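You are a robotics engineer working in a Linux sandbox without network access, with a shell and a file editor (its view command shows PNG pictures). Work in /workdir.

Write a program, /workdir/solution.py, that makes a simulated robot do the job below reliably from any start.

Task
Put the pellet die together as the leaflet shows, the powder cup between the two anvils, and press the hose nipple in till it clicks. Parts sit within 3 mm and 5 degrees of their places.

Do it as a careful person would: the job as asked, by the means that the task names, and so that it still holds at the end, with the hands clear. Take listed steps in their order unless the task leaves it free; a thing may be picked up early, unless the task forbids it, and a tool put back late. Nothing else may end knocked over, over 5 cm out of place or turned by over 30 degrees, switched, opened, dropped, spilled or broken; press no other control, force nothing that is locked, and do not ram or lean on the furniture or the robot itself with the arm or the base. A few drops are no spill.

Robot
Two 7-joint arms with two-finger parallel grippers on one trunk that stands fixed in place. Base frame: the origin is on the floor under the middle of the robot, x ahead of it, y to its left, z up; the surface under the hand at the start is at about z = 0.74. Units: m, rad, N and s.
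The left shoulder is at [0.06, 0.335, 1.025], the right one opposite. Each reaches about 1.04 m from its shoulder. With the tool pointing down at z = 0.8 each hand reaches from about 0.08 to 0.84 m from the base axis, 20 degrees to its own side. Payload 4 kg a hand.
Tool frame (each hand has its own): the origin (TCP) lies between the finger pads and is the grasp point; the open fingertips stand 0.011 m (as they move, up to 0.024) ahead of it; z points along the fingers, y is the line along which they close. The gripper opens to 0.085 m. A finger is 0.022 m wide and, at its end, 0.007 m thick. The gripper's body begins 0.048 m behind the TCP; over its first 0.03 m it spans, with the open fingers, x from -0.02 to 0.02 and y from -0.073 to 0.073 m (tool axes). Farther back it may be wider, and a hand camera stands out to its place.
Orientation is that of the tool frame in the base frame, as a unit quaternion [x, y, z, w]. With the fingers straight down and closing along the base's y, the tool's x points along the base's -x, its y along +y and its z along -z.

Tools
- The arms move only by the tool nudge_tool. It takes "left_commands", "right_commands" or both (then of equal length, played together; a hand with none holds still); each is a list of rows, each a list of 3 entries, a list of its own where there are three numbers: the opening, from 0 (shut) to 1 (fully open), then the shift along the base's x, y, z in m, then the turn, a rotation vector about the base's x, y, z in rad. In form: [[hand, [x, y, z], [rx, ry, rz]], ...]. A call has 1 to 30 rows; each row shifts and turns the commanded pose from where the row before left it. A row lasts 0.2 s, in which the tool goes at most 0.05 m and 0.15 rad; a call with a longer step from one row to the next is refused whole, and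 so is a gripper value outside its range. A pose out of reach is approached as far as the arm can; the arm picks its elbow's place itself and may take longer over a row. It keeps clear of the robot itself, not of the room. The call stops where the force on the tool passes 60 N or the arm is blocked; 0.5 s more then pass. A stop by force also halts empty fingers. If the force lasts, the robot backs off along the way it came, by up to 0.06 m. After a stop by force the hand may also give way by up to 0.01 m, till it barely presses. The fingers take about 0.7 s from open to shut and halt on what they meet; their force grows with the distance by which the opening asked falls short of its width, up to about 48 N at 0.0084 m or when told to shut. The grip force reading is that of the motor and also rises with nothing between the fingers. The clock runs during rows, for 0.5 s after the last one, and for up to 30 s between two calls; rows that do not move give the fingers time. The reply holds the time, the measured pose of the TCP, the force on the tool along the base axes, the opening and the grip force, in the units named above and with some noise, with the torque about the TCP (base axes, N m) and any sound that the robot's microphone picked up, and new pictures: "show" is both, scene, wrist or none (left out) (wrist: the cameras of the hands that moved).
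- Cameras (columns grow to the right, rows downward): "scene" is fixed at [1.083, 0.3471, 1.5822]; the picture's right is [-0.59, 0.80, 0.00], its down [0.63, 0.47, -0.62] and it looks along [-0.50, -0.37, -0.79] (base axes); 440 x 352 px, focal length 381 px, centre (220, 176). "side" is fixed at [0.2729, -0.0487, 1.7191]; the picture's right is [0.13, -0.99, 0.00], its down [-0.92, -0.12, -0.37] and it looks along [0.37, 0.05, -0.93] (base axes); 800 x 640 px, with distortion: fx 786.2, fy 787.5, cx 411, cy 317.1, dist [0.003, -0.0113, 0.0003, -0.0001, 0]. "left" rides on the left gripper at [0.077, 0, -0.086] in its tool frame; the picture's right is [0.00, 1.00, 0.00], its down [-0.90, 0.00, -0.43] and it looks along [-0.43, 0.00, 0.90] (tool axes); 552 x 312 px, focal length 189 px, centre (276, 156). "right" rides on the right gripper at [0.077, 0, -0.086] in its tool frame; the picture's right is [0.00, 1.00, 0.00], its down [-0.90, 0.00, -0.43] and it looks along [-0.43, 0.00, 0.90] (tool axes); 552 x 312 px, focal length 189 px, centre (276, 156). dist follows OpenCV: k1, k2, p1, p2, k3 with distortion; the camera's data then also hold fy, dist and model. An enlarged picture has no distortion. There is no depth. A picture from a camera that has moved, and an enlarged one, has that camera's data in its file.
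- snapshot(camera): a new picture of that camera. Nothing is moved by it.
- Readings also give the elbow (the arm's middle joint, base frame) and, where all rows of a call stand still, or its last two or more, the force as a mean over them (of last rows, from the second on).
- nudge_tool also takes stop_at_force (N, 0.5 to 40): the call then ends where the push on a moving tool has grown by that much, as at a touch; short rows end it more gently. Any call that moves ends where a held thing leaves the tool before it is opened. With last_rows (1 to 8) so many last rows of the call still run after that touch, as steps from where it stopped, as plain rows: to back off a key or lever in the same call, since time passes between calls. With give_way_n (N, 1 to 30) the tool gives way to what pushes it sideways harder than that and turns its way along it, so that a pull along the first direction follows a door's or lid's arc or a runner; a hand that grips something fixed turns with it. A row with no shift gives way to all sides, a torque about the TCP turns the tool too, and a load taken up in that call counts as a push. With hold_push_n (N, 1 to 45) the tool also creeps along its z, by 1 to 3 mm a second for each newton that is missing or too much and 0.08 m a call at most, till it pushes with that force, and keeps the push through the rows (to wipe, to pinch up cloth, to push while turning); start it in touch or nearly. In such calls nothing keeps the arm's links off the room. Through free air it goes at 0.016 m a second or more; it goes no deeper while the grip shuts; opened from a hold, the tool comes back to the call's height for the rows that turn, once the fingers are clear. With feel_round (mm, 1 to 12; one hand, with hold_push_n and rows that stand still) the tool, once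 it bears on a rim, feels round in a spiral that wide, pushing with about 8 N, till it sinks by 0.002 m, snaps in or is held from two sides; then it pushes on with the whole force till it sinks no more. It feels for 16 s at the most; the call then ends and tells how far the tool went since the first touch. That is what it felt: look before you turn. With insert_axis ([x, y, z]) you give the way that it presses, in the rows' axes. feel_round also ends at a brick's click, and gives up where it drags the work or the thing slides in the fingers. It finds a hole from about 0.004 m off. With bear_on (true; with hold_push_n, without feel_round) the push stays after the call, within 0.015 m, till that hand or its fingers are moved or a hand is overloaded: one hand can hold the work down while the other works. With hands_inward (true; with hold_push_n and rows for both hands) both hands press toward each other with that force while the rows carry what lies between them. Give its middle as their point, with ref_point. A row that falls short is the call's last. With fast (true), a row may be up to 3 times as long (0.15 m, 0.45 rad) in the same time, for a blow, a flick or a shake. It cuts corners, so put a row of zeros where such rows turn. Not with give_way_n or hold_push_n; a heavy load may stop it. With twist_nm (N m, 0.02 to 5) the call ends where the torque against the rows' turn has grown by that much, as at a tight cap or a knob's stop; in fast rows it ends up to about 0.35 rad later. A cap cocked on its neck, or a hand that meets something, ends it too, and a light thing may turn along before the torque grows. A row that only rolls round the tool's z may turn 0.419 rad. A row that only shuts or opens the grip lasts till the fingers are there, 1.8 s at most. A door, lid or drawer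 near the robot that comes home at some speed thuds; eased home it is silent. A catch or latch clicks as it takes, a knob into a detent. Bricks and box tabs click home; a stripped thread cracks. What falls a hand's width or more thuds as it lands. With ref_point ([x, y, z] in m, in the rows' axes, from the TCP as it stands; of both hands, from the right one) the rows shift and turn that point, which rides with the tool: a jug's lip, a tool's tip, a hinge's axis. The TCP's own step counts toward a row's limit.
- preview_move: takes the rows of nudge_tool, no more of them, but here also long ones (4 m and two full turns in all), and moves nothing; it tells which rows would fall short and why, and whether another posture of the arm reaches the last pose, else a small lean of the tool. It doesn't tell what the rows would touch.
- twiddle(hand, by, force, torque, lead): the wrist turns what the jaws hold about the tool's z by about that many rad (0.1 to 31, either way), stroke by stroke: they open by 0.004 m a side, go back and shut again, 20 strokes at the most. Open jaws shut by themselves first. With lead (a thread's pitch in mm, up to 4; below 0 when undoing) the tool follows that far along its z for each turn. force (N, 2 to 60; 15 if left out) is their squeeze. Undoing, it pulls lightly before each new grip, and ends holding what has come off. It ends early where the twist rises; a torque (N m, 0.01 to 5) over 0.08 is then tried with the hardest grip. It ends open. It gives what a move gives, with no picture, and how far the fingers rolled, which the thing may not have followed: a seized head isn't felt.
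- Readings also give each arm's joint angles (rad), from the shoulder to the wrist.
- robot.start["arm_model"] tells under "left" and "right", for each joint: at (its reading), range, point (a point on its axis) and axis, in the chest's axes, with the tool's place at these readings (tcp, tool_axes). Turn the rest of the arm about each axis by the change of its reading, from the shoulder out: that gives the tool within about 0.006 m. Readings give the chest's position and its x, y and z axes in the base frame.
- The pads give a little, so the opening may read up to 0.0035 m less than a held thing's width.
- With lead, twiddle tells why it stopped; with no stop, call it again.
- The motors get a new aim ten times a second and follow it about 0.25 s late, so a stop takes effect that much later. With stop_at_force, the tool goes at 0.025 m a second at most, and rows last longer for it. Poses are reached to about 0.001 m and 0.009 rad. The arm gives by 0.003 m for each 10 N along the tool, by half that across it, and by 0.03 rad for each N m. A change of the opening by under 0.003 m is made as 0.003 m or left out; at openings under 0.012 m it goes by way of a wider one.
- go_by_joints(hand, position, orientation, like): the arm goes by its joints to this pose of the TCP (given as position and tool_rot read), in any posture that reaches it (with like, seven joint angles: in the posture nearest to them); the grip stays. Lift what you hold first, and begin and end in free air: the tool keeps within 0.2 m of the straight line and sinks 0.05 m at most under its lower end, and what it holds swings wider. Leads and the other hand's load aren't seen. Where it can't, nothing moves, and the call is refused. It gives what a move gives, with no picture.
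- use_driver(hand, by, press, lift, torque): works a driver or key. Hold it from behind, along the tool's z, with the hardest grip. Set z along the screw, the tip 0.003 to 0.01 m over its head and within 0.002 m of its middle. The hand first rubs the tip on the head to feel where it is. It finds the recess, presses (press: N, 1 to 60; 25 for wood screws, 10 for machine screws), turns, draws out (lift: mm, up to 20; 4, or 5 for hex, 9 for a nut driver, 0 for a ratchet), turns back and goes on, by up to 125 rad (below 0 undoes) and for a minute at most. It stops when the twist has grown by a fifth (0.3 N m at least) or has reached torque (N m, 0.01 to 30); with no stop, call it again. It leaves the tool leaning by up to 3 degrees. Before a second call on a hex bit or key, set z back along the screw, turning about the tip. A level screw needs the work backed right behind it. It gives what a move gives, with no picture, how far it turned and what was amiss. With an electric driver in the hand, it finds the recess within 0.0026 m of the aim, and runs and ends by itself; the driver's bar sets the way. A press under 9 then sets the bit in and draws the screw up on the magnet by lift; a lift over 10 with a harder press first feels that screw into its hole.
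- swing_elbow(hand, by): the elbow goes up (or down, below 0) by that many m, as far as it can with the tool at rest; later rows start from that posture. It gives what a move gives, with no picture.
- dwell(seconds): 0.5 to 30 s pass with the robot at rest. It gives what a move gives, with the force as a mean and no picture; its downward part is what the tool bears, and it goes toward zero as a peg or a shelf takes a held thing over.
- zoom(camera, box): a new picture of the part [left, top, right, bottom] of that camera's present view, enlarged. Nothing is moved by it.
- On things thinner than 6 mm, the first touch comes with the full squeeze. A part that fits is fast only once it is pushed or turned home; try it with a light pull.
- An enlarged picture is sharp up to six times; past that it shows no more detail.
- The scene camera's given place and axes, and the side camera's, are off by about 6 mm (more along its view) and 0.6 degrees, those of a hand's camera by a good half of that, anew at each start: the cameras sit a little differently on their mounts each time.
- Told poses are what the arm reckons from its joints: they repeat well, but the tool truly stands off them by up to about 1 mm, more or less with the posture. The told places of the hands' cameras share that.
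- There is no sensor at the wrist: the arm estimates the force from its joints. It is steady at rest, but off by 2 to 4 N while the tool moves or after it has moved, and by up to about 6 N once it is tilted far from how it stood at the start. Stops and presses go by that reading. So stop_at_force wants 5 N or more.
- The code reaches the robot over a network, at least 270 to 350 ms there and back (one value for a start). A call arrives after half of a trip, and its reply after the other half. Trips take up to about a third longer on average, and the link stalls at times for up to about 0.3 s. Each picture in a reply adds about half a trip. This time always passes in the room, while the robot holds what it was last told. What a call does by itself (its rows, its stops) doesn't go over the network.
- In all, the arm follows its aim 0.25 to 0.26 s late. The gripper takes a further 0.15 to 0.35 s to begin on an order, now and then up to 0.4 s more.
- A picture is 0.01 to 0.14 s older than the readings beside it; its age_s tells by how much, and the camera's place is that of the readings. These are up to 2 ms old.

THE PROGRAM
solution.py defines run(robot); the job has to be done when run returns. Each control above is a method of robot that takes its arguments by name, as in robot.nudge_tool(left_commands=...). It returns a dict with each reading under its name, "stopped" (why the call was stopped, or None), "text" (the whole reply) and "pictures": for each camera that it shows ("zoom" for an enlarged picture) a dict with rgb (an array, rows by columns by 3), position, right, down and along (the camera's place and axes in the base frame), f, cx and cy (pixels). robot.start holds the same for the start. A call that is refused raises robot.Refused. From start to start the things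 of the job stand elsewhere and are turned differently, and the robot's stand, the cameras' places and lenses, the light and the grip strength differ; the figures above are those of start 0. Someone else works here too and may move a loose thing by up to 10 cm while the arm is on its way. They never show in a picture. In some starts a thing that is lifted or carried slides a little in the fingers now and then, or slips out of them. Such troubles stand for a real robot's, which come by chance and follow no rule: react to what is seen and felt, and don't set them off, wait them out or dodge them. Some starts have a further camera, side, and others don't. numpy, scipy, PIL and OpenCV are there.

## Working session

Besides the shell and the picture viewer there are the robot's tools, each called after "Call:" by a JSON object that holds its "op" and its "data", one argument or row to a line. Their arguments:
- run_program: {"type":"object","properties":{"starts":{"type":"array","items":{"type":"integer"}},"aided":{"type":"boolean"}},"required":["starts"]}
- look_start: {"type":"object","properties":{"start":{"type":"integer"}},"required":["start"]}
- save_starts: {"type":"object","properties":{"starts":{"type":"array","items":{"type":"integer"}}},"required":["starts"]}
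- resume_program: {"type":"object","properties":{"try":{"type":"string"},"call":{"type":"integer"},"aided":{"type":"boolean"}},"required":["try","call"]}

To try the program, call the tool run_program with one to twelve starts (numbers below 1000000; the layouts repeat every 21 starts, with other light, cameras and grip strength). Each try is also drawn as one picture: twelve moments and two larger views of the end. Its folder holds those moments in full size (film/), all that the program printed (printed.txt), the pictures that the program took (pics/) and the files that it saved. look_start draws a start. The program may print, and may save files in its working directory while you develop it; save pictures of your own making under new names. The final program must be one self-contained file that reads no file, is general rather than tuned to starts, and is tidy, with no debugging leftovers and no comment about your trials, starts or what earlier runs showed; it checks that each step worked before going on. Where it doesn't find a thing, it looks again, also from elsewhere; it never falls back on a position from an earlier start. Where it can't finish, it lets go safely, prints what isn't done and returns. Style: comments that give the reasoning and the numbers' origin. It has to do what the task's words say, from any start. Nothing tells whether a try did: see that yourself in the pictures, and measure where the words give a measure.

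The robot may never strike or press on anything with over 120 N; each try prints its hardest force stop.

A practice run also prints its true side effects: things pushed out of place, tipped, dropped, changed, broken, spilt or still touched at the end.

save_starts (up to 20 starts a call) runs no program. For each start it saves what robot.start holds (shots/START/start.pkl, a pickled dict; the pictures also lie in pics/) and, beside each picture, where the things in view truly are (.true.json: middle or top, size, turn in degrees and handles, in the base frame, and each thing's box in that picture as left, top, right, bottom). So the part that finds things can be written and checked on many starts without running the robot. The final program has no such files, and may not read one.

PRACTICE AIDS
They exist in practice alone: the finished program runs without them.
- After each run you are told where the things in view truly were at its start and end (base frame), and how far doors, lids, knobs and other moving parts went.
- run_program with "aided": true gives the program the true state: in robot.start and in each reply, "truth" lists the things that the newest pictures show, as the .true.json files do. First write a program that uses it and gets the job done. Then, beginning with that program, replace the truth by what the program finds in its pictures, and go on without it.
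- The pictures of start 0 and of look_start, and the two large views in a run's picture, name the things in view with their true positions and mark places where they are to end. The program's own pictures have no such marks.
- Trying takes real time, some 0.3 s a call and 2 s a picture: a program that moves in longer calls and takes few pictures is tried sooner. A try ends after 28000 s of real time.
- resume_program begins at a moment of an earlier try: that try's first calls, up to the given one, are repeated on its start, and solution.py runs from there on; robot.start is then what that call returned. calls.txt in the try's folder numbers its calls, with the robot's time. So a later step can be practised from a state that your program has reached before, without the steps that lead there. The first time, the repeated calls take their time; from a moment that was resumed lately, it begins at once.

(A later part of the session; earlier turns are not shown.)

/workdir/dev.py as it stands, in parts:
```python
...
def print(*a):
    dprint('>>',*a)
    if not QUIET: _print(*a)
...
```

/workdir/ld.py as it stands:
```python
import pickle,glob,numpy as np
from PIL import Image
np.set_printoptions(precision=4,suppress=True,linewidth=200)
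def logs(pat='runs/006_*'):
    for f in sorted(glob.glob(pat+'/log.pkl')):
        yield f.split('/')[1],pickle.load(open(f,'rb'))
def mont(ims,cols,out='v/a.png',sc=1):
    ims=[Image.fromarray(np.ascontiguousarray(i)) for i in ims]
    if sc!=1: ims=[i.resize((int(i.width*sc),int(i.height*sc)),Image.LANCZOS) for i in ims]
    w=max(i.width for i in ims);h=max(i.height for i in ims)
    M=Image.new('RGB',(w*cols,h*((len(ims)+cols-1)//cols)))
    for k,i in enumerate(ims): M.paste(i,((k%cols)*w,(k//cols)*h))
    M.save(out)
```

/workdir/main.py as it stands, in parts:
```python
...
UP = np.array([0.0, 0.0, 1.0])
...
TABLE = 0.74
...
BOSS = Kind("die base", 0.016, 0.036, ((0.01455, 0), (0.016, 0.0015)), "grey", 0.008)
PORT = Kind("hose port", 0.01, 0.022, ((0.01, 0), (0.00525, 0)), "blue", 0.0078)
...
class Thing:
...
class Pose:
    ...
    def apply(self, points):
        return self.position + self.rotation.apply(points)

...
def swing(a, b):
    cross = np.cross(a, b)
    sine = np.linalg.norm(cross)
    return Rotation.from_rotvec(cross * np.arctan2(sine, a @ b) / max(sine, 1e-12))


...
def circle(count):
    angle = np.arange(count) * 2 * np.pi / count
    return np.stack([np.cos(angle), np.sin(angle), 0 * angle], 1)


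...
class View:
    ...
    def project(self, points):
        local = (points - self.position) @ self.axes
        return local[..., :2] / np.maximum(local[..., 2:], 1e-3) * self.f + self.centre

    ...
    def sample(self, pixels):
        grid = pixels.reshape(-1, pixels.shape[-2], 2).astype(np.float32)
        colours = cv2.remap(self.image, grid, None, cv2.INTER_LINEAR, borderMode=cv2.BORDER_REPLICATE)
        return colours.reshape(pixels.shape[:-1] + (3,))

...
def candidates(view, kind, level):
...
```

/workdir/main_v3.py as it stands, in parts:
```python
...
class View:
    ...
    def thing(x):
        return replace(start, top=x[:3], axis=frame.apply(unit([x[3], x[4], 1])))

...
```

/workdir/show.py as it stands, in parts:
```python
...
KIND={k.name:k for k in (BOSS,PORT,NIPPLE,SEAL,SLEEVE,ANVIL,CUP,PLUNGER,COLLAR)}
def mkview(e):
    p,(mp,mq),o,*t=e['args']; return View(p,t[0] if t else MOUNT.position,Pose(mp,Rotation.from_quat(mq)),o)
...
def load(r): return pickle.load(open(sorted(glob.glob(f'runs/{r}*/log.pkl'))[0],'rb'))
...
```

```bash
cd /workdir && sed -n 800,1200p main.py; cat dev.py; cat show.py; cat sany.py; cat lg; cat ed.py
```

```text
            self.loose += islice(self.search(view, kind, lowest, lowest + 0.034, self.known), self.missing(kind))

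    def spot_fallen(self, view, kind):
        fits = [self.hand.seek(kind, point) for point in blotches(view, kind, self.known)[:12]]
        fits = [fit for fit in fits if fit and self.credible(fit)
                and all(apart(fit.middle, other.middle) > other.kind.radius for other in self.known)]
        self.loose += sorted(fits, key=lambda fit: fit.support)[-1:]

    def find(self, kind):
        for number, where in enumerate(STATIONS[:4] + STATIONS):
            view = self.view_from(*where)
            if self.centre is None and not self.spot_die(view):
                self.find_die()
                view = self.view_from(*where)
            self.spot_standing(view)
            if number >= 4 and self.missing(kind):
                self.spot_fallen(view, kind)
            if not any(map(self.missing, PARTS if number < 3 else [kind])):
                return
        self.loose, self.grips = [], []
        raise Trouble(f"the {kind.name} is not to be seen")

    # ---- the steps

    def beside_seat(self, step):
        return self.loose + ([self.seat(NIPPLE_STEP)] if self.done else [self.seat(ON_BOSS)])

    def release_seat(self, step):
        seat = self.seat(step)
        mouth = self.seat(step.guide).top[2]
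        if step.kind in (SEAL, ANVIL, CUP):
            return seat.raised(mouth + step.kind.depth - seat.top[2])
        return seat

    def obstacles(self):
        along = unit(self.port - self.centre)
        plate = [Thing(replace(PORT, radius=0.05), self.centre + reach * along, UP) for reach in (-0.02, 0.01, 0.04)]
        return self.known + plate

    def plan(self, thing, step):
        options = []
        for hand in self.hands:
            for tilt in np.radians(np.arange(16, 45, 4)):
                cost, heading = best_heading(hand, thing, tilt, self.obstacles(), 0.012, self.tried(thing))
                if not thing.fallen:
                    cost += best_heading(hand, self.release_seat(step), tilt, self.beside_seat(step), 0.008)[0]
                options.append((cost + 6 * tilt, hand, heading, tilt))
        _, hand, heading, tilt = min(options, key=lambda option: option[0])
        self.use(hand)
        hand.heading, hand.tilt = heading, tilt
        self.grips.append((thing, grasp(thing, heading, tilt)[0].heading))

    def take(self, thing):
        hand, kind = self.hand, thing.kind

        def aim_at(guess):
            view = hand.look(guess)
            seen = measure(view, guess, sideways=0.006, deep=0.006 if guess.fallen else 0.012, floor=TABLE - 0.005)
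            if not seen:
                if guess.fallen and (seen := hand.seek(kind, guess.middle)) and self.credible(seen):
                    self.loose.insert(0, seen)
                raise Trouble(f"the {kind.name} is no longer where it was")
            if right_way_up(view, seen).axis @ seen.axis < 0:
                self.loose.insert(0, seen.flipped())
                raise Trouble(f"the {kind.name} is the other way round")
            seen.axis = seen.axis if seen.lean > 3 else UP
            return seen, grasp(seen, hand.heading, hand.tilt)[0]

        hand.width = grasp(thing, hand.heading, hand.tilt)[1]
        hand.asked = hand.width + 0.012
        self.look_over(thing)
        thing, pose = aim_at(thing)
        depth = thing.extent(UP) - 0.002 if thing.fallen else kind.depth
        self.travel(pose.shifted((depth + 0.008) * (UP if thing.fallen else thing.axis)))
        thing, pose = aim_at(thing)
        if hand.lower(pose, force=8) > (0.004 if thing.fallen else depth / 2):
            raise Trouble(f"the fingers met something beside the {kind.name}")
        hand.grip(max(hand.width - kind.squeeze, 0))
        hand.held = hand.pose.inverse().carry(thing)
        hand.move(hand.aim.shifted(0.022 * UP), stride=0.008)
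        hand.check_hold()

    def work_spot(self):
        spots = [np.array([x, y, TABLE]) for x in (0.46, 0.42) for y in (0, 0.04, -0.04)]
        return max(spots, key=lambda spot: min([0.1] + [apart(spot + [0, y, 0], other.top) - other.kind.radius
                                                        for y in (-0.1, 0, 0.1) for other in self.obstacles()]))

    def set_down(self, rotation, spot):
        hand = self.hand
        axis = rotation.apply(hand.held.axis)
        rotation = swing(axis, np.sign(axis) * (np.abs(axis) == np.abs(axis).max())) * rotation
        pose = Pose(spot - rotation.apply(hand.held.middle), rotation)
        pose = pose.shifted(pose.carry(hand.held).extent(UP) / 2 * UP)
        pose = pose.shifted(max(TABLE + 0.0015 - pose.apply(hand_points(hand.width))[:, 2].min(), 0) * UP)
        if apart(hand.pose.position, pose.position) > 0.05:
            self.travel(pose.shifted(0.022 * UP))
        else:
            hand.move(pose.shifted(0.022 * UP))
        hand.lower(pose, force=6)
        thing = hand.pose.carry(hand.held)
        hand.let_go()
        hand.rise(0.04)
        return thing.raised(TABLE - thing.bottom)

    def turn_over(self, thing, step):
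        spot = self.work_spot()
        if apart(thing.middle, spot) < 0.04 and abs(thing.axis[0]) < 0.35 and thing.lean > 80:
            self.use(self.hands[int(thing.axis[1] < 0)] if thing.lying else self.hand)
            hand = self.hand
            hand.heading, hand.tilt = -QUARTER * hand.sign, np.radians(60)
            self.take(thing)
            rotation = attitude(hand.pose.heading, np.radians(-30))
        else:
            self.plan(thing, step)
            self.take(thing)
            hand = self.hand
            rotation = attitude(0 if hand.width == thing.kind.height else -QUARTER * hand.sign, hand.tilt)
        return self.set_down(rotation, spot)

    def pick(self, step):
        kind = step.kind
        if self.missing(kind):
            self.find(kind)
        thing = next(thing for thing in self.loose if thing.kind is kind)
        self.loose.remove(thing)
        for _ in range(4):
            if thing.fallen:
                thing = self.turn_over(thing, step)
        self.plan(thing, step)
        self.take(thing)

    def placing_pose(self, seat):
        hand = self.hand
        rotation = attitude(hand.heading, hand.tilt)
        rotation = swing(rotation.apply(hand.held.axis), UP) * rotation
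        return Pose(seat.top - rotation.apply(hand.held.top), rotation)

    def face_die(self, step):
        hand = self.hand
        _, hand.heading = best_heading(hand, self.release_seat(step), hand.tilt, self.beside_seat(step), 0.008)

    def insert(self, step):
        hand, kind = self.hand, step.kind
        guide = self.seat(step.guide)
        self.face_die(step)
        self.look_over(guide)
        hand.check_hold()
        seen = hand.measure(guide, sideways=0.006, deep=0.006, lean=0.01)
        if not seen:
            self.find_die()
            raise Trouble("the die base has been moved")
        self.centre, self.port = self.centre + seen.top - guide.top, self.port + seen.top - guide.top
        seat = self.release_seat(step)
        entry = seen.top[2] - seat.foot[2]
        above = seat.raised(entry + 0.004)
        self.travel(self.placing_pose(above))
        hand.check_hold()
        hand.settle(self.placing_pose(above))
        self.peek()

        def short():
            return hand.pose.carry(hand.held).top[2] - seat.top[2]

        if kind is SEAL:
            hand.lower(self.placing_pose(seat.raised(0.0005)))
        else:
            caught = 0.006 if kind is NIPPLE else 0.0032
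            hand.lower(self.placing_pose(seat.raised(-0.006)))
            if short() > 0.0025:
                hand.lower(hand.pose.shifted(-(short() + 0.006) * UP))
            if entry - short() < caught:
                hand.push(8, feel_round=3)
                if entry - short() < caught:
                    raise Trouble(f"the {kind.name} does not go in")
        self.peek()
        hand.let_go()
        self.peek()
        hand.rise(entry + 0.025)

    def square_up(self, seen):
        self.use(self.hands[int(seen.top[1] < 0)])
        hand, options = self.hand, []
        for tilt in np.radians(np.arange(0, 25, 2)):
            for off in np.radians(np.arange(-80, 81, 10)):
                heading = hand.bearing(seen) + off
                pose = Pose(seen.top + 0.04 * UP, attitude(heading, tilt))
                cost = tilt + abs(seen.axis @ pose.forward) + 0.02 * off ** 2 + 50 * max(hand.stretch(pose) - 0.715, 0)
                options.append((cost, heading, tilt))
        _, hand.heading, hand.tilt = min(options)

    def press(self, step, seen, forces):
        self.square_up(seen)
        hand, kind = self.hand, step.kind
        hand.asked = 0.039 if kind in (SEAL, SLEEVE, COLLAR) else 0.0
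        rotation = attitude(hand.heading, hand.tilt)
        self.look_over(seen)
        seen = hand.measure(seen, deep=0.004) or seen
        pose = Pose(seen.top - rotation.apply([0, 0, fingertip(hand.asked)]), rotation)
        above = pose.shifted((max(self.seat(step.guide).top[2] - seen.top[2], 0) + 0.009) * UP)
        self.travel(above)
        hand.settle(above)
        hand.lower(pose.shifted(-0.005 * UP), force=6)
        for force in forces:
            if kind is not NIPPLE or not self.clicked:
                hand.push(force, give_way_n=3)
        hand.rise(0.04)

    def inspect(self, step):
        hand, kind, seat, guide = self.hand, step.kind, self.seat(step), self.seat(step.guide)
        if kind in (SEAL, COLLAR):
            seat.kind = replace(kind, rings=kind.rings[:1])
        perched = seat.raised(guide.top[2] - seat.foot[2])
        hand.asked = 0.05
        self.look_over(seat.raised(max(guide.top[2] - seat.top[2], 0)))
        seen = hand.measure(seat, deep=0.006)
        self.peek()
        if seen and abs(seen.top[2] - seat.top[2]) < 0.006 and seen.support > 0.7:
            return seen
        if kind in (ANVIL, CUP, PLUNGER):
            below = self.seat(ON_BOSS if self.done[-1].kind is SLEEVE else self.done[-1])
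            floor = hand.measure(below, deep=0.004, lean=0.01)
            if floor and abs(floor.top[2] - below.top[2]) < 0.004 and floor.support > 0.7:
                return None
        self.look_over(perched)
        seen = hand.measure(perched.raised(-0.006), sideways=0.012, deep=0.01)
        return seen if seen and seen.support > 0.7 and seen.top[2] > seat.top[2] else None

    def confirm(self, step):
        kind, seat = step.kind, self.seat(step)
        for forces in PRESSES.get(kind, ((8,), (15,))) + ((),):
            seen = self.inspect(step)
            if not seen:
                return False
            entered = seen.foot[2] < self.seat(step.guide).top[2] - 0.001
            if apart(seen.top, seat.top) > (0.006 if entered else 0.002):
                self.loose.insert(0, replace(seen, kind=kind))
                return False
            high = seen.top[2] - seat.top[2]
            if high < (0.002 if forces and kind is not NIPPLE else 0.003) and self.clicked:
                return True
            if forces:
                self.press(step, seen, forces)
        raise Trouble(f"the {kind.name} does not go home")

    def fit(self, step):
        for attempt in range(10):
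            try:
                if not self.hand.held:
                    if attempt and self.confirm(step):
                        self.done.append(step)
                        return
                    self.pick(step)
                self.insert(step)
            except Trouble as trouble:
                print(f"Trying again: {trouble}.")
        raise Trouble(f"the {step.kind.name} could not be fitted")

    def peek(self):
        pass

    def get_ready(self):
        for hand, where in zip(self.hands, STATIONS):
            hand.take_posture(station(*where))
            if not hand.calibrate():
                hand.move(station(where[0], NEAR))
                hand.calibrate()

    def withdraw(self):
        hand = self.hand
        if hand.held:
            self.set_down(hand.pose.rotation, self.work_spot())
        self.park()


def run(robot):
    job = Job(robot)
    try:
        job.get_ready()
        for step in STEPS:
            job.fit(step)
    except (Trouble, robot.Refused) as trouble:
        left = ", ".join(step.kind.name for step in STEPS if step not in job.done)
        print(f"Not finished: {trouble}. Still to be fitted: {left}.")
    try:
        job.withdraw()
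    except (Trouble, robot.Refused) as trouble:
        print(f"The hands could not be cleared: {trouble}.")

# ======== DEV ========
import pickle, builtins, traceback
np.set_printoptions(precision=4,suppress=True,linewidth=200)
_LOG=[]; _TXT=open('log.txt','w'); _T={}; _N=[0]
def dprint(*a): builtins.print(*a,file=_TXT,flush=True)
_print=print
def print(*a):
    dprint('>>',*a)
    if not QUIET: _print(*a)
QUIET=False
class Proxy:
    def __init__(s,r): s._r=r; s.start=r.start; s.Refused=r.Refused; s.note(r.start)
    def note(s,r):
        if r.get('truth'):
            d={}
            for t in r['truth']: d.setdefault(t['name'],[]).append(t)
            for k,l in d.items():
                if len(l)>=len(_T.get(k,[])): _T[k]=l
            _T['last']=r['truth']
            for k,l in d.items():
                for i,t in enumerate(l): _T.setdefault('all',{})[k,i]=t
    def __getattr__(s,n):
        def f(**k):
            _N[0]+=1
            r=getattr(s._r,n)(**k); s.note(r)
            if n not in('zoom','snapshot'):
                ex=[l for l in r['text'].split('\n') if not any(l.startswith(a) for a in ('clock','left_','right_','chest')) and 'joints allow' not in l]
                side='left' if 'left_commands' in k or k.get('hand')=='left' else 'right'
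                rows=k.get(side+'_commands',[[0]])
                dprint(f"  #{_N[0]} t{r.get('clock')} {n[:5]} {side[0]} n{len(rows)} ask{rows[-1][0]*85:.1f}",{a:b for a,b in k.items() if 'commands' not in a and a not in('insert_axis','position','orientation','like')} or '',r.get(side+'_position'),'F',r.get(side+'_contact_force'),'o',r.get(side+'_opening'),'g',r.get(side+'_grip_force'),' | '.join(ex)[:330],'J',np.round(r.get(side+'_joint angles',0),1).tolist())
            else:
                s.pic=list(r['pictures'].values())[0]
            return r
        return f
_vinit=View.__init__
def _vi(s,picture,told,mount,opening):
    _vinit(s,picture,told,mount,opening); s.args=(picture,(mount.position,mount.rotation.as_quat()),opening,told); s.call=_N[0]; s.truth=_T.get('last')
View.__init__=_vi
_measure=measure; _fit=fine_fit; _B=[None]
def fine_fit(*a):
    r=_fit(*a)
    if _B[0] is None or r.support>_B[0].support: _B[0]=r
    return r
def measure(view,guess,*a,**k):
    if a: return _measure(view,guess,*a)
    _B[0]=None
    res=_measure(view,guess,**k); r=res or _B[0]
    if r is None: dprint(f'  #{view.call} MEAS none'); return res
    tr=[t for t in (view.truth or []) if guess.kind.name in t['name']]
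    e=''
    if tr:
        t=min(tr,key=lambda t:np.linalg.norm(np.array(t['centre'])-r.top)); c=np.array(t['centre'])
        e=f"err {((r.top-r.axis*guess.kind.height/2-c)*1e3).round(1)} tt {t['tilt']}"
    import sys
    who=sys._getframe(1).f_code.co_name
    if who=='measure': who=sys._getframe(2).f_code.co_name
    dprint(f"  #{view.call} MEAS {who} {guess.kind.name.split()[-1]} {'ok' if res else 'NO'} sup {r.support:.2f} top {r.top} d {((r.top-guess.top)*1e3).round(1)} lean {r.lean:.1f}",e)
    _LOG.append(dict(tag='meas',who=who,ok=bool(res),call=view.call,args=view.args,kind=guess.kind.name,guess=(guess.top.copy(),guess.axis.copy()),rings=guess.kind.rings,k=k,res=(r.top.copy(),r.axis.copy(),r.support),truth=view.truth))
    return res
_cand=candidates
def candidates(view,kind,level):
    if not any(e['tag']=='wide' and e['call']==view.call for e in _LOG): _LOG.append(dict(tag='wide',call=view.call,args=view.args,truth=view.truth))
    return _cand(view,kind,level)
_plan=Job.plan
def _pl(s,thing,step):
    _plan(s,thing,step); dprint('PLAN',step.kind.name,s.hand.side,np.degrees([s.hand.heading,s.hand.tilt]).round())
Job.plan=_pl
def _peek(s):
    dprint('  PEEK',_N[0],[(t['name'].split()[-1],t['centre'],t['tilt']) for t in _T.get('last',[]) if s.centre is not None and apart(np.array(t['centre']),s.centre)<.07 and t['name'].endswith(STEPS[len(s.done)].kind.name)])
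Job.peek=_peek
_sq=Job.square_up
def _squ(s,seen):
    _sq(s,seen); dprint('SQUARE',s.hand.side,np.degrees([s.hand.heading,s.hand.tilt]).round())
Job.square_up=_squ
_sv=Job.find
def _surv(s,needed):
    try: _sv(s,needed)
    finally:
        if s.done or _N[0]>60: print('  lies',[(t['name'].split()[-1],t['centre'],t['tilt']) for t in _T.get('all',{}).values() if needed.name in t['name']])
Job.find=_surv
_ap=any_pose
def any_pose(view,kind,point):
    r=_ap(view,kind,point)
    tr=[t for t in (view.truth or []) if kind.name in t['name']]
    dprint(f"  #{view.call} ANY {kind.name} at {point}",r and f"sup {r.support:.2f} mid {r.middle} lean {r.lean:.0f}",[(t['centre'],t['tilt']) for t in tr])
    _LOG.append(dict(tag='any',who='any',call=view.call,args=view.args,kind=kind.name,point=point,truth=view.truth,**(dict(res=(r.top,r.axis,r.support)) if r else {})))
    return r
_cal=Hand.calibrate
def _calib(s):
    ok=_cal(s)
    if not ok: print('NOT CALIBRATED')
    return ok
Hand.calibrate=_calib
_run=run
def run(robot):
    P=Proxy(robot)
    try: _run(P)
    except Exception:
        dprint(traceback.format_exc()); _print(traceback.format_exc()[-150:])
    pickle.dump(_LOG,open('log.pkl','wb'))
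import sys
from ld import *
import main
from main import *
KIND={k.name:k for k in (BOSS,PORT,NIPPLE,SEAL,SLEEVE,ANVIL,CUP,PLUNGER,COLLAR)}
def mkview(e):
    p,(mp,mq),o,*t=e['args']; return View(p,t[0] if t else MOUNT.position,Pose(mp,Rotation.from_quat(mq)),o)
def draw(e,th=None,dots=True):
    v=mkview(e); im=e['args'][0]['rgb'].copy()
    im=np.clip(255*(im/255.)**0.7,0,255).astype(np.uint8)
    if 'res' in e and dots:
        th=th or Thing(replace(KIND[e['kind']],rings=e.get('rings',KIND[e['kind']].rings)),e['res'][0],e['res'][1])
        if th.kind.name!='hose nipple' and (v.position-th.middle)@th.axis<0: th=th.flipped()
        pts=visible_edges(v,th,32)
        for p in v.project(pts[0]) if pts else []:
            cv2.circle(im,(int(round(p[0])),int(round(p[1]))),1,(0,255,0),-1)
    cv2.putText(im,f"{e['call']} {e.get('who','')} {e['res'][2] if 'res' in e else 0:.2f}",(4,16),0,.55,(255,0,255),2)
    return im
def load(r): return pickle.load(open(sorted(glob.glob(f'runs/{r}*/log.pkl'))[0],'rb'))
if __name__=='__main__':
    ims=[]
    for a in sys.argv[1:]:
        r,c=a.split(':'); L=load(r); cs=[int(x) for x in c.split(',')]
        ims+=[draw(e) for e in L if e['call'] in cs and 'args' in e]
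    mont(ims,3,'v/a.png',0.9)
from show import *
ims=[]
for a in sys.argv[1:]:
    r,c=a.split(':'); L=load(r); cs=[int(x) for x in c.split(',')]
    ims+=[draw(e) for e in L if e['call'] in cs and e['tag'] in('any','wide')]
mont(ims,4,'v/a.png',0.7)
#!/bin/bash
# lg run [from [to]]   (J=1 keeps joints)
sed 's/; the commanded pose now.* J / J /; s/the force on the tool changed by as much as was asked/FORCE/; s/stride//; s/nudge //; s/stop_at_force/saf/; s/, / /g; s/^  //' $(ls -d runs/$1* | head -1)/log.txt | ( [ -n "$J" ] && cat || sed 's/ J \[.*//' ) | cut -c1-260 | sed -n "${2:-1},${3:-\$}p"
class F:
    def __init__(s,n): s.n=n; s.s=open(n).read()
    def rep(s,a,b,n=1):
        assert s.s.count(a)==n,(a,s.s.count(a)); s.s=s.s.replace(a,b)
    def between(s,a,b,new):
        i=s.s.index(a); j=s.s.index(b,i); s.s=s.s[:i]+new+s.s[j:]
    def __enter__(s): return s
    def __exit__(s,t,*a):
        if t is None: open(s.n,'w').write(s.s)
```

```bash
cd /workdir && ls runs | tail -14; ./lg 028_start89 | head -60; cat ld.py; python3 sany.py 028_start89:5,8,13,17,22
```

```text
027_start8
027_start9
028_start85
028_start86
028_start87
028_start88
028_start89
028_start90
028_start91
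028_start92
028_start93
028_start94
028_start95
028_start96
#1 t9.4 go_by l n1 ask0.0 {'hand': 'left'} [0.5957 0.2501 1.0598] F [1.9 -0.1 2.0] o 0.0853 g 0.1 
#3 t16.5 go_by r n1 ask0.0 {'hand': 'right'} [0.5956 -0.1997 1.0599] F [-1.1 -1.8 -0.4] o 0.0853 g 0.1 
#5 t18.0 l n1 ask85.0  [0.5957 0.25 1.0597] F [2.0 0.0 2.1] o 0.0853 g 0.0 
#7 t20.5 l n6 ask85.0  [0.5964 0.0795 1.06] F [3.3 -0.9 0.9] o 0.0853 g 0.0 
#9 t22.7 l n4 ask85.0  [0.5079 0.0195 1.0334] F [1.2 -0.7 0.4] o 0.0853 g 0.0 
#11 MEAS search port NO sup 0.23 top [0.649  0.1771 0.7809] d [-6.8 -7.4 18.9] lean 16.5 
#12 t26.5 l n7 ask85.0  [0.5958 0.1806 1.059] F [1.3 -1.6 3.2] o 0.0853 g 0.0 
#14 MEAS search port NO sup 0.28 top [0.6535 0.1863 0.7657] d [-5.  -4.6  3.7] lean 8.0 
>> Trying again: the die base is not to be seen.
Traceback (most recent call last):
File "solution.py" line 1184 in run
  try: _run(P)
       ~~~~^^^
File "solution.py" line 1079 in run
  job.fit(step)
  ~~~~~~~^^^^^^
File "solution.py" line 1048 in fit
  if attempt and self.confirm(step):
                 ~~~~~~~~~~~~^^^^^^
File "solution.py" line 1028 in confirm
  kind seat = step.kind self.seat(step)
                          ~~~~~~~~~^^^^^^
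File "solution.py" line 704 in seat
  return Thing(place.kind (self.port if place.kind in (PORT NIPPLE) else self.centre) + place.level * UP UP)
                           ~~~~~~~~~~~~~~~~~~~~~~~~~~~~~~~~~~~~~~~~~~~~~~~~~~~~~~~~~~~~~^~~~~~~~~~~~~~~~~~
TypeError: unsupported operand type(s) for +: 'NoneType' and 'float'

import pickle,glob,numpy as np
from PIL import Image
np.set_printoptions(precision=4,suppress=True,linewidth=200)
def logs(pat='runs/006_*'):
    for f in sorted(glob.glob(pat+'/log.pkl')):
        yield f.split('/')[1],pickle.load(open(f,'rb'))
def mont(ims,cols,out='v/a.png',sc=1):
    ims=[Image.fromarray(np.ascontiguousarray(i)) for i in ims]
    if sc!=1: ims=[i.resize((int(i.width*sc),int(i.height*sc)),Image.LANCZOS) for i in ims]
    w=max(i.width for i in ims);h=max(i.height for i in ims)
    M=Image.new('RGB',(w*cols,h*((len(ims)+cols-1)//cols)))
    for k,i in enumerate(ims): M.paste(i,((k%cols)*w,(k//cols)*h))
    M.save(out)
```

```bash
cd /workdir && cat > c89.py <<'EOF'
from show import *
L=load('028_start89')
for e in L:
    if e['tag']!='wide': continue
    v=mkview(e)
    tr={t['name']:t for t in e['truth']}
    print(e['call'],[(k,t['centre']) for k,t in tr.items() if 'base' in k or 'port' in k or 'boss' in k])
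    cf=main.colour_fits
    def cf2(view,thing):
        kind=thing.kind
        face = thing.top - kind.rings[0][1] * thing.axis + kind.face * swing(UP, thing.axis).apply(circle(24))
        col=np.median(view.sample(view.project(face)[None])[0], axis=0)
        print('   ',kind.name,thing.top,col,cf(view,thing))
        return True
    main.colour_fits=cf2
    candidates(v,PORT,TABLE+PORT.height); candidates(v,BOSS,TABLE+BOSS.height)
    main.colour_fits=cf
EOF
python3 c89.py | head -70
```

```text
6 [('die base', [0.712, -0.081, 0.758]), ('base seal', [0.659, 0.191, 0.756])]
    hose port [0.5885 0.2167 0.762 ] [113.0204  91.3205  63.6678] False
    hose port [0.6575 0.1947 0.762 ] [56.6382 66.3034 74.2121] False
    hose port [ 0.9225 -0.0883  0.762 ] [82.4684 66.5941 36.6177] False
    die base [ 0.7137 -0.0833  0.776 ] [231.7245 202.0787 182.6094] True
    die base [0.5917 0.2137 0.776 ] [105.8086  84.9803  58.2406] False
    die base [0.6597 0.1927 0.776 ] [53.684  64.2998 73.2587] False
    die base [0.7847 0.3167 0.776 ] [18.4418 14.3698  8.6791] True
8 [('die base', [0.712, -0.081, 0.758]), ('base seal', [0.659, 0.191, 0.756])]
    hose port [ 0.7242 -0.1314  0.762 ] [113.26   116.4211 133.1364] False
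    hose port [0.5872 0.2076 0.762 ] [109.4633  87.718   59.8995] False
    hose port [ 0.7032 -0.2464  0.762 ] [60.3153 71.6007 82.2088] True
    hose port [ 0.9342 -0.2194  0.762 ] [139.0876 107.2744  89.1699] False
    hose port [ 0.9262 -0.2534  0.762 ] [56.6395 45.1138 33.7653] False
    hose port [ 0.9222 -0.2074  0.762 ] [144.4002 112.474   94.2061] False
    die base [ 0.7134 -0.0824  0.776 ] [254.2148 227.1283 206.3048] True
    die base [0.5914 0.2046 0.776 ] [106.2321  83.4842  56.9947] False
    die base [0.6594 0.1856 0.776 ] [45.6528 58.818  68.8858] False
    die base [0.7844 0.3286 0.776 ] [19.5885 15.5138 12.7967] True
    die base [ 0.9184 -0.2024  0.776 ] [167.1599 143.0947 119.6164] True
    die base [ 0.6474 -0.2614  0.776 ] [86.0984 76.3673 72.2506] True
    die base [ 0.6464 -0.2514  0.776 ] [86.6396 78.1409 73.37  ] True
    die base [ 0.9254 -0.0454  0.776 ] [94.2856 79.5297 64.4771] True
10 [('die base', [0.712, -0.081, 0.758]), ('base seal', [0.659, 0.191, 0.756])]
    hose port [0.5848 0.2024 0.762 ] [114.2376  90.8865  62.5399] False
    hose port [ 0.7238 -0.1316  0.762 ] [116.4526 121.1033 141.5641] False
    hose port [0.6558 0.1844 0.762 ] [43.2531 57.8291 68.5854] True
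    hose port [ 0.6968 -0.2466  0.762 ] [ 77.7206  90.238  100.2238] False
    die base [0.5872 0.1995 0.776 ] [106.0875  84.562   57.2252] False
    die base [0.6562 0.1815 0.776 ] [43.4061 57.6441 67.8271] False
    die base [ 0.6442 -0.2615  0.776 ] [95.6754 86.2045 80.4131] True
    die base [ 0.5272 -0.2395  0.776 ] [210.4915 183.8735 164.5393] True
    die base [ 0.7132 -0.0825  0.776 ] [254.6726 228.4012 207.7101] True
    die base [ 0.5342 -0.2065  0.776 ] [142.9786 117.3812  83.6334] False
    die base [ 0.5362 -0.1985  0.776 ] [129.6899 105.3855  75.013 ] False
13 [('die base', [0.712, -0.081, 0.758]), ('base seal', [0.659, 0.191, 0.756])]
    hose port [ 0.7235 -0.132   0.762 ] [ 97.0941 104.9121 125.7617] True
    hose port [0.5865 0.212  0.762 ] [110.4702  87.6191  60.6341] False
    hose port [0.6585 0.191  0.762 ] [50.2731 60.6168 69.5931] True
    die base [ 0.7137 -0.0829  0.776 ] [250.654  217.8338 197.4341] True
    die base [0.5907 0.2101 0.776 ] [106.3255  84.7647  58.0028] False
    die base [0.7847 0.3211 0.776 ] [17.866  14.6905 10.1514] True
    die base [0.6587 0.1901 0.776 ] [49.6837 61.024  69.7645] False
    die base [0.7667 0.2871 0.776 ] [51.3258 62.1261 71.5016] False
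    die base [ 0.9247 -0.0479  0.776 ] [91.3439 78.2874 62.7506] True
```

View /workdir/v/a.png

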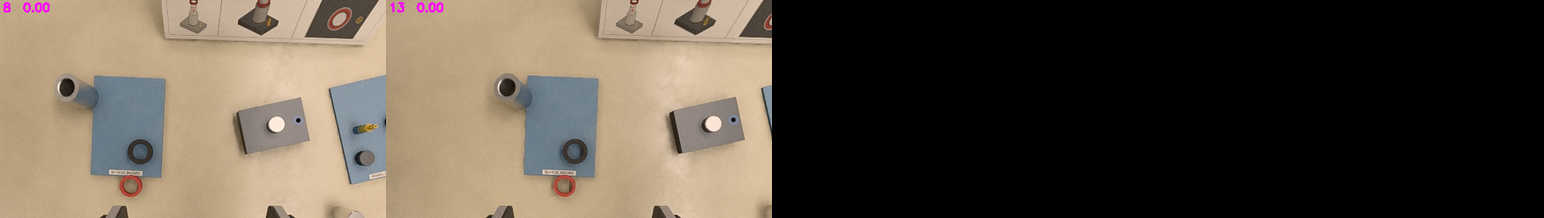

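```bash
cd /workdir && cat > ccol.py <<'EOF'
from show import *
import collections
R=collections.defaultdict(list)
for name,L in logs('runs/02[0-8]_*'):
    for e in L:
        if e['tag']!='meas' or not e.get('ok') or e['who']!='search' or not e.get('truth'): continue
        kind=KIND[e['kind']]
        th=Thing(kind,e['res'][0],e['res'][1])
        if e['res'][2]<0.7: continue
        if kind not in (PORT,BOSS):
            tr=[t for t in e['truth'] if kind.name in t['name'] and np.linalg.norm(np.array(t['centre'])-th.middle)<0.006]
            if not tr: continue
        v=mkview(e)
        face = th.top - kind.rings[0][1] * th.axis + kind.face * swing(UP, th.axis).apply(circle(24))
        r,g,b=c=np.median(v.sample(v.project(face)[None])[0], axis=0)
        n=c.max()+30
        R[kind.name].append(((r-g)/n,(g-b)/n,(b-r)/n,name))
for k,l in R.items():
    a=np.array([x[:3] for x in l])
    print(k,len(l))
    for i,n in enumerate(('red','brass','blue')): print('   ',n,np.percentile(a[:,i],[0,2,10,50,90,98,100]).round(2))
EOF
python3 ccol.py; ./lg 028_start95 | grep -v "^#[0-9]* t" | sed -n 10,80p | cut -c1-200
```

```text
hose port 69
    red [-0.17 -0.17 -0.16 -0.14 -0.11 -0.11 -0.1 ]
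    brass [-0.28 -0.28 -0.26 -0.23 -0.19 -0.18 -0.17]
    blue [0.28 0.29 0.31 0.36 0.42 0.44 0.45]
die base 69
    red [-0.06 -0.04 -0.03 -0.01  0.02  0.04  0.04]
    brass [-0.04 -0.03 -0.02 -0.    0.02  0.03  0.04]
    blue [-0.07 -0.06 -0.03  0.01  0.04  0.07  0.07]
die sleeve 79
    red [-0.06 -0.05 -0.04 -0.01  0.02  0.04  0.04]
    brass [-0.05 -0.04 -0.04  0.01  0.03  0.05  0.05]
    blue [-0.07 -0.07 -0.06 -0.    0.09  0.09  0.11]
base seal 80
    red [-0.06 -0.05 -0.04 -0.01  0.03  0.04  0.05]
    brass [-0.06 -0.06 -0.04  0.02  0.05  0.07  0.07]
    blue [-0.1  -0.09 -0.08 -0.01  0.08  0.11  0.12]
hose nipple 69
    red [0.07 0.09 0.11 0.14 0.2  0.23 0.24]
    brass [0.34 0.34 0.38 0.42 0.45 0.47 0.48]
    blue [-0.65 -0.65 -0.62 -0.56 -0.49 -0.47 -0.46]
sealing collar 106
    red [0.49 0.5  0.51 0.54 0.58 0.59 0.59]
    brass [0.01 0.01 0.01 0.04 0.05 0.06 0.07]
    blue [-0.64 -0.64 -0.63 -0.58 -0.52 -0.51 -0.5 ]
die plunger 97
    red [-0.07 -0.05 -0.03 -0.01  0.02  0.03  0.04]
    brass [-0.05 -0.03 -0.02  0.    0.03  0.07  0.07]
    blue [-0.08 -0.08 -0.05  0.01  0.05  0.07  0.1 ]
powder cup 84
    red [0.29 0.3  0.31 0.34 0.36 0.37 0.37]
    brass [0.04 0.04 0.06 0.08 0.11 0.11 0.12]
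    blue [-0.48 -0.46 -0.45 -0.41 -0.38 -0.35 -0.33]
die anvil 179
    red [-0.08 -0.07 -0.06 -0.03 -0.    0.01  0.01]
    brass [-0.11 -0.09 -0.08 -0.04  0.    0.02  0.03]
    blue [-0.   -0.    0.01  0.08  0.12  0.16  0.17]
#23 MEAS search plunger NO sup 0.54 top [ 0.8801 -0.1839  0.8083] d [-13.2  -3.9  12.3] lean 13.7 err [160.2 -20.4  19. ] tt 0
#24 MEAS search plunger ok sup 0.85 top [ 0.6442 -0.2558  0.766 ] d [  1.   -5.8 -30. ] lean 1.4 err [-77.9 -86.2 -24. ] tt 0
#25 MEAS search plunger ok sup 0.91 top [ 0.6955 -0.3372  0.7661] d [  5.3 -12.2 -29.9] lean 1.0 err [ -26.3 -167.8  -23.9] tt 0
#26 MEAS search plunger ok sup 0.95 top [ 0.7212 -0.1691  0.7887] d [ 2.   1.  -7.3] lean 0.2 err [-0.8  0.  -1.3] tt 0
#27 MEAS search anvil NO sup 0.54 top [ 0.9082 -0.1757  0.7686] d [-6.9  1.1  8.6] lean 8.1 err [210.3 163.1   8.7] tt 0
#28 MEAS search anvil ok sup 0.95 top [ 0.6964 -0.3392  0.76  ] d [-0.7  1.6 -0. ] lean 0.4 err [-0.6 -0.3 -0. ] tt 0
#29 MEAS search anvil ok sup 0.91 top [ 0.6444 -0.2566  0.7603] d [-0.7  1.3  0.3] lean 0.1 err [-0.6  0.4  0.3] tt 0
PLAN hose nipple right [ 6. 16.]
#31 MEAS aim_at nipple ok sup 0.97 top [ 0.7037 -0.2642  0.7916] d [ 0.4 -0.1 -2.4] lean 0.2 err [-0.3  0.8  1.1] tt 0
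#33 MEAS aim_at nipple ok sup 0.95 top [ 0.7041 -0.2647  0.7912] d [ 0.4 -0.6 -0.4] lean 0.2 err [0.1 0.2 0.7] tt 0
#37 MEAS check_hold nipple ok sup 0.87 top [ 0.7038 -0.266   0.8123] d [-0.2 -1.5 -0.9] lean 1.9 err [-0.3  0.7 -1.2] tt 2
#39 MEAS check_hold nipple ok sup 0.82 top [ 0.6648 -0.0839  0.8581] d [-0.  0. -0.] lean 1.8 err [-0.5 -0.3 -1.4] tt 2
#40 MEAS insert port ok sup 1.00 top [ 0.7144 -0.0622  0.7619] d [ 0.2  0.1 -0.1] lean 0.0 
#42 MEAS check_hold nipple ok sup 0.86 top [ 0.7145 -0.0618  0.8075] d [0.2 0.1 0.4] lean 0.1 err [-0.5  0.3  0. ] tt 0
PEEK 45 [('nipple' [0.715 -0.062 0.786] 0)]
PEEK 46 [('nipple' [0.715 -0.062 0.774] 0)]
PEEK 47 [('nipple' [0.715 -0.062 0.774] 0)]
#50 MEAS inspect nipple ok sup 0.95 top [ 0.7143 -0.0619  0.7952] d [-0.1  0.3  2.3] lean 0.3 err [-0.7  0.   0.7] tt 0
PEEK 50 [('nipple' [0.715 -0.062 0.774] 0)]
SQUARE right [22.  2.]
#52 MEAS press nipple ok sup 0.97 top [ 0.7143 -0.0619  0.7945] d [ 0.1 -0.  -0.6] lean 0.2 err [-0.7  0.   0. ] tt 0
#65 MEAS inspect nipple ok sup 0.97 top [ 0.7142 -0.0618  0.7934] d [-0.2  0.4  0.5] lean 0.2 err [-0.8  0.1 -0.1] tt 0
PEEK 65 [('nipple' [0.715 -0.062 0.773] 0)]
PLAN base seal left [-17.  16.]
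#68 MEAS aim_at seal ok sup 0.78 top [0.6183 0.1615 0.7581] d [ 0.3 -0.8  0.7] lean 0.4 err [ 0.3 -0.5 -0.4] tt 0
#70 MEAS aim_at seal ok sup 0.83 top [0.6182 0.1616 0.7585] d [-0.1  0.1  0.4] lean 0.0 err [ 0.2 -0.4 -0. ] tt 0
#74 MEAS check_hold seal ok sup 0.89 top [0.6147 0.1628 0.7796] d [-4.2  1.7  0.7] lean 3.0 err [ 0.5 -0.2 -0.9] tt 3
>> Trying again: the base seal has slipped out of the fingers.
#77 MEAS inspect seal NO sup 0.08 top [ 0.6888 -0.0176  0.7602] d [-7.  -2.1 -6.7] lean 14.9 err [  71.2 -192.6    4.7] tt 11
PEEK 77 []
#79 MEAS inspect seal NO sup 0.18 top [ 0.6839 -0.0193  0.7878] d [-11.9  -3.8  13. ] lean 15.1 err [  66.6 -193.7   32.4] tt 11
#82 MEAS search seal ok sup 0.90 top [0.616  0.1747 0.7537] d [-0.3 -0.3  2.7] lean 10.4 err [-0.5 -0.2 -1.8] tt 11
>>   lies [('seal' [0.617 0.175 0.753] 11)]
PLAN base seal left [-16.  16.]
#84 MEAS aim_at seal ok sup 0.89 top [0.6166 0.1742 0.755 ] d [ 0.6 -0.5  1.3] lean 11.0 err [ 0.  -0.8 -0.5] tt 11
#86 MEAS aim_at seal ok sup 0.83 top [0.6161 0.1744 0.7553] d [-0.5  0.2  0.3] lean 10.7 err [-0.5 -0.5 -0.2] tt 11
>> Trying again: the fingers met something beside the base seal.
#90 MEAS inspect seal NO sup 0.07 top [ 0.6986 -0.0211  0.7703] d [ 2.8 -5.6  3.4] lean 0.3 err [  81.6 -196.1   14.8] tt 11
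PEEK 90 []
#92 MEAS inspect seal NO sup 0.18 top [ 0.6847 -0.0218  0.786 ] d [-11.1  -6.3  11.1] lean 17.5 err [  67.3 -196.1   30.6] tt 11
#95 MEAS search seal ok sup 0.91 top [0.6163 0.175  0.7536] d [-0.9 -1.1  2.6] lean 10.3 err [-0.3  0.1 -1.9] tt 11
>>   lies [('seal' [0.617 0.175 0.753] 11)]
PLAN base seal right [42. 16.]
#98 MEAS aim_at seal ok sup 0.81 top [0.616  0.175  0.7549] d [-0.3  0.   1.3] lean 11.1 err [-0.6  0.1 -0.6] tt 11
#100 MEAS aim_at seal ok sup 0.83 top [0.6161 0.1746 0.755 ] d [ 0.1 -0.4  0.1] lean 11.2 err [-0.5 -0.4 -0.5] tt 11
>> Trying again: the base seal has slipped out of the fingers.
#105 MEAS inspect seal NO sup 0.14 top [ 0.6959 -0.0213  0.7735] d [ 0.1 -5.8  6.6] lean 1.0 err [  76.9 -201.3   23. ] tt 0
PEEK 105 []
#107 MEAS inspect seal NO sup 0.17 top [ 0.702  -0.0239  0.767 ] d [ 6.2 -8.4 -7.9] lean 15.2 err [  83.6 -203.8   16.6] tt 0
#111 MEAS search seal ok sup 0.84 top [0.6193 0.1799 0.7486] d [-0.9 -2.2 -2.4] lean 1.1 err [ 0.2 -0.1 -1.9] tt 0
>>   lies [('seal' [0.619 0.18 0.748] 0)]
PLAN base seal left [ 5. 16.]
#113 MEAS aim_at seal ok sup 0.75 top [0.6193 0.1796 0.7501] d [ 0.  -0.3  1.5] lean 1.2 err [ 0.3 -0.4 -0.4] tt 0
#115 MEAS aim_at seal ok sup 0.89 top [0.6192 0.1792 0.7503] d [-0.  -0.4  0.2] lean 0.3 err [ 0.2 -0.8 -0.2] tt 0
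>> Trying again: the fingers met something beside the base seal.
#118 MEAS inspect seal NO sup 0.09 top [ 0.6939 -0.0187  0.7611] d [-1.9 -3.2 -5.8] lean 14.8 err [  75.1 -199.3   10.7] tt 0
PEEK 118 []
#120 MEAS inspect seal NO sup 0.14 top [ 0.7056 -0.021   0.7674] d [ 9.8 -5.5 -7.4] lean 15.5 err [  86.1 -201.4   17. ] tt 0
#123 MEAS search seal ok sup 0.85 top [0.6194 0.1797 0.7485] d [-0.6 -1.3 -2.5] lean 1.1 err [ 0.4 -0.3 -2. ] tt 0
#130 MEAS search seal ok sup 0.91 top [0.6196 0.1796 0.7495] d [ 0.5 -0.9 -1.5] lean 0.3 err [ 0.6 -0.4 -1. ] tt 0
#137 MEAS search seal ok sup 0.84 top [0.6193 0.18   0.7489] d [ 0.4 -1.1 -2.1] lean 0.8 err [ 0.3 -0.  -1.6] tt 0
#138 ANY base seal at [0.6867 0.064  0.766 ] None [([0.619 0.18 0.748] 0)]
#139 ANY base seal at [0.6547 0.052  0.766 ] None [([0.619 0.18 0.748] 0)]
#140 ANY base seal at [0.6447 0.372  0.766 ] None [([0.619 0.18 0.748] 0)]
#141 ANY base seal at [0.5787 0.22   0.766 ] sup 0.65 mid [0.5778 0.2136 0.7754] lean 95 [([0.619 0.18 0.748] 0)]
#142 ANY base seal at [0.6167 0.168  0.766 ] sup 0.84 mid [0.6193 0.1794 0.7447] lean 16 [([0.619 0.18 0.748] 0)]
#143 ANY base seal at [0.6587 0.276  0.766 ] sup 0.58 mid [0.6355 0.2725 0.7648] lean 92 [([0.619 0.18 0.748] 0)]
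#144 ANY base seal at [0.8627 0.25   0.766 ] sup 0.64 mid [0.9006 0.2297 0.7435] lean 1 [([0.619 0.18 0.748] 0)]
#145 ANY base seal at [0.5907 0.274  0.766 ] sup 0.67 mid [0.6092 0.2756 0.7669] lean 92 [([0.619 0.18 0.748] 0)]
#146 ANY base seal at [0.7587 0.256  0.766 ] sup 0.56 mid [0.7471 0.2577 0.7733] lean 92 [([0.619 0.18 0.748] 0)]
#147 ANY base seal at [0.7967 0.05   0.766 ] None [([0.619 0.18 0.748] 0)]
```

```bash
cd /workdir && python3 show.py 028_start95:68,84,86,100,113,115 && ./lg 028_start95 | grep -E "^#(8[3-9]|9[7-9]|10[0-4]|11[2-7]) " | cut -c1-200
```

```text
#83 t128.3 l n8 ask24.5  [0.5681 0.1882 0.8443] F [2.7 1.4 0.1] o 0.0248 g 0.1 
#84 MEAS aim_at seal ok sup 0.89 top [0.6166 0.1742 0.755 ] d [ 0.6 -0.5  1.3] lean 11.0 err [ 0.  -0.8 -0.5] tt 11
#85 t130.4 l n4 ask24.5  [0.6122 0.1946 0.7901] F [1.0 1.0 1.6] o 0.0248 g 0.0 
#86 MEAS aim_at seal ok sup 0.83 top [0.6161 0.1744 0.7553] d [-0.5  0.2  0.3] lean 10.7 err [-0.5 -0.5 -0.2] tt 11
#87 t132.8 l n5 ask24.5 {'saf': 8} [0.6136 0.1938 0.7803] F [0.0 1.5 4.8] o 0.0252 g 0.3 
#88 t135.6 l n10 ask50.0  [0.6481 -0.0023 0.8411] F [2.1 1.6 0.2] o 0.05 g 0.0 
#89 t136.6 l n1 ask50.0  [0.6462 -0.0018 0.8445] F [2.9 0.6 0.4] o 0.05 g 0.0 
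#97 t152.4 r n19 ask24.5  [0.5759 0.136 0.8451] F [0.2 1.6 -3.9] o 0.0248 g 0.1 
#98 MEAS aim_at seal ok sup 0.81 top [0.616  0.175  0.7549] d [-0.3  0.   1.3] lean 11.1 err [-0.6  0.1 -0.6] tt 11
#99 t154.8 r n5 ask24.5  [0.593 0.1852 0.7868] F [2.2 1.7 -1.9] o 0.0248 g 0.1 
#100 MEAS aim_at seal ok sup 0.83 top [0.6161 0.1746 0.755 ] d [ 0.1 -0.4  0.1] lean 11.2 err [-0.5 -0.4 -0.5] tt 11
#101 t157.6 r n5 ask24.5 {'saf': 8} [0.5958 0.1852 0.7743] F [2.1 0.1 -0.3] o 0.0248 g 0.4 stopped in row 5 (right hand): FORCE
#102 t159.4 r n1 ask0.0  [0.596 0.1864 0.7773] F [2.5 0.5 0.6] o 0.0 g 40.8 
#103 t161.5 r n3 ask0.0  [0.5956 0.1861 0.7953] F [1.7 3.0 -3.1] o 0.0 g 40.6 
#104 t165.3 r n11 ask50.0  [0.6561 -0.0509 0.8441] F [1.0 0.9 -3.0] o 0.05 g 0.0 
#112 t178.1 l n8 ask24.5  [0.5697 0.1748 0.8452] F [1.8 0.8 0.0] o 0.0245 g 0.0 
#113 MEAS aim_at seal ok sup 0.75 top [0.6193 0.1796 0.7501] d [ 0.  -0.3  1.5] lean 1.2 err [ 0.3 -0.4 -0.4] tt 0
#114 t181.0 l n4 ask24.5  [0.6129 0.1994 0.7853] F [1.2 0.0 1.0] o 0.0245 g 0.1 
#115 MEAS aim_at seal ok sup 0.89 top [0.6192 0.1792 0.7503] d [-0.  -0.4  0.2] lean 0.3 err [ 0.2 -0.8 -0.2] tt 0
#116 t183.5 l n5 ask24.5 {'saf': 8} [0.6135 0.1989 0.7792] F [0.8 1.7 0.5] o 0.0245 g 0.1 stopped in row 5 (left hand): FORCE
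#117 t186.7 l n11 ask50.0  [0.6458 -0.0215 0.844] F [1.7 0.1 1.7] o 0.0503 g 0.2 
```

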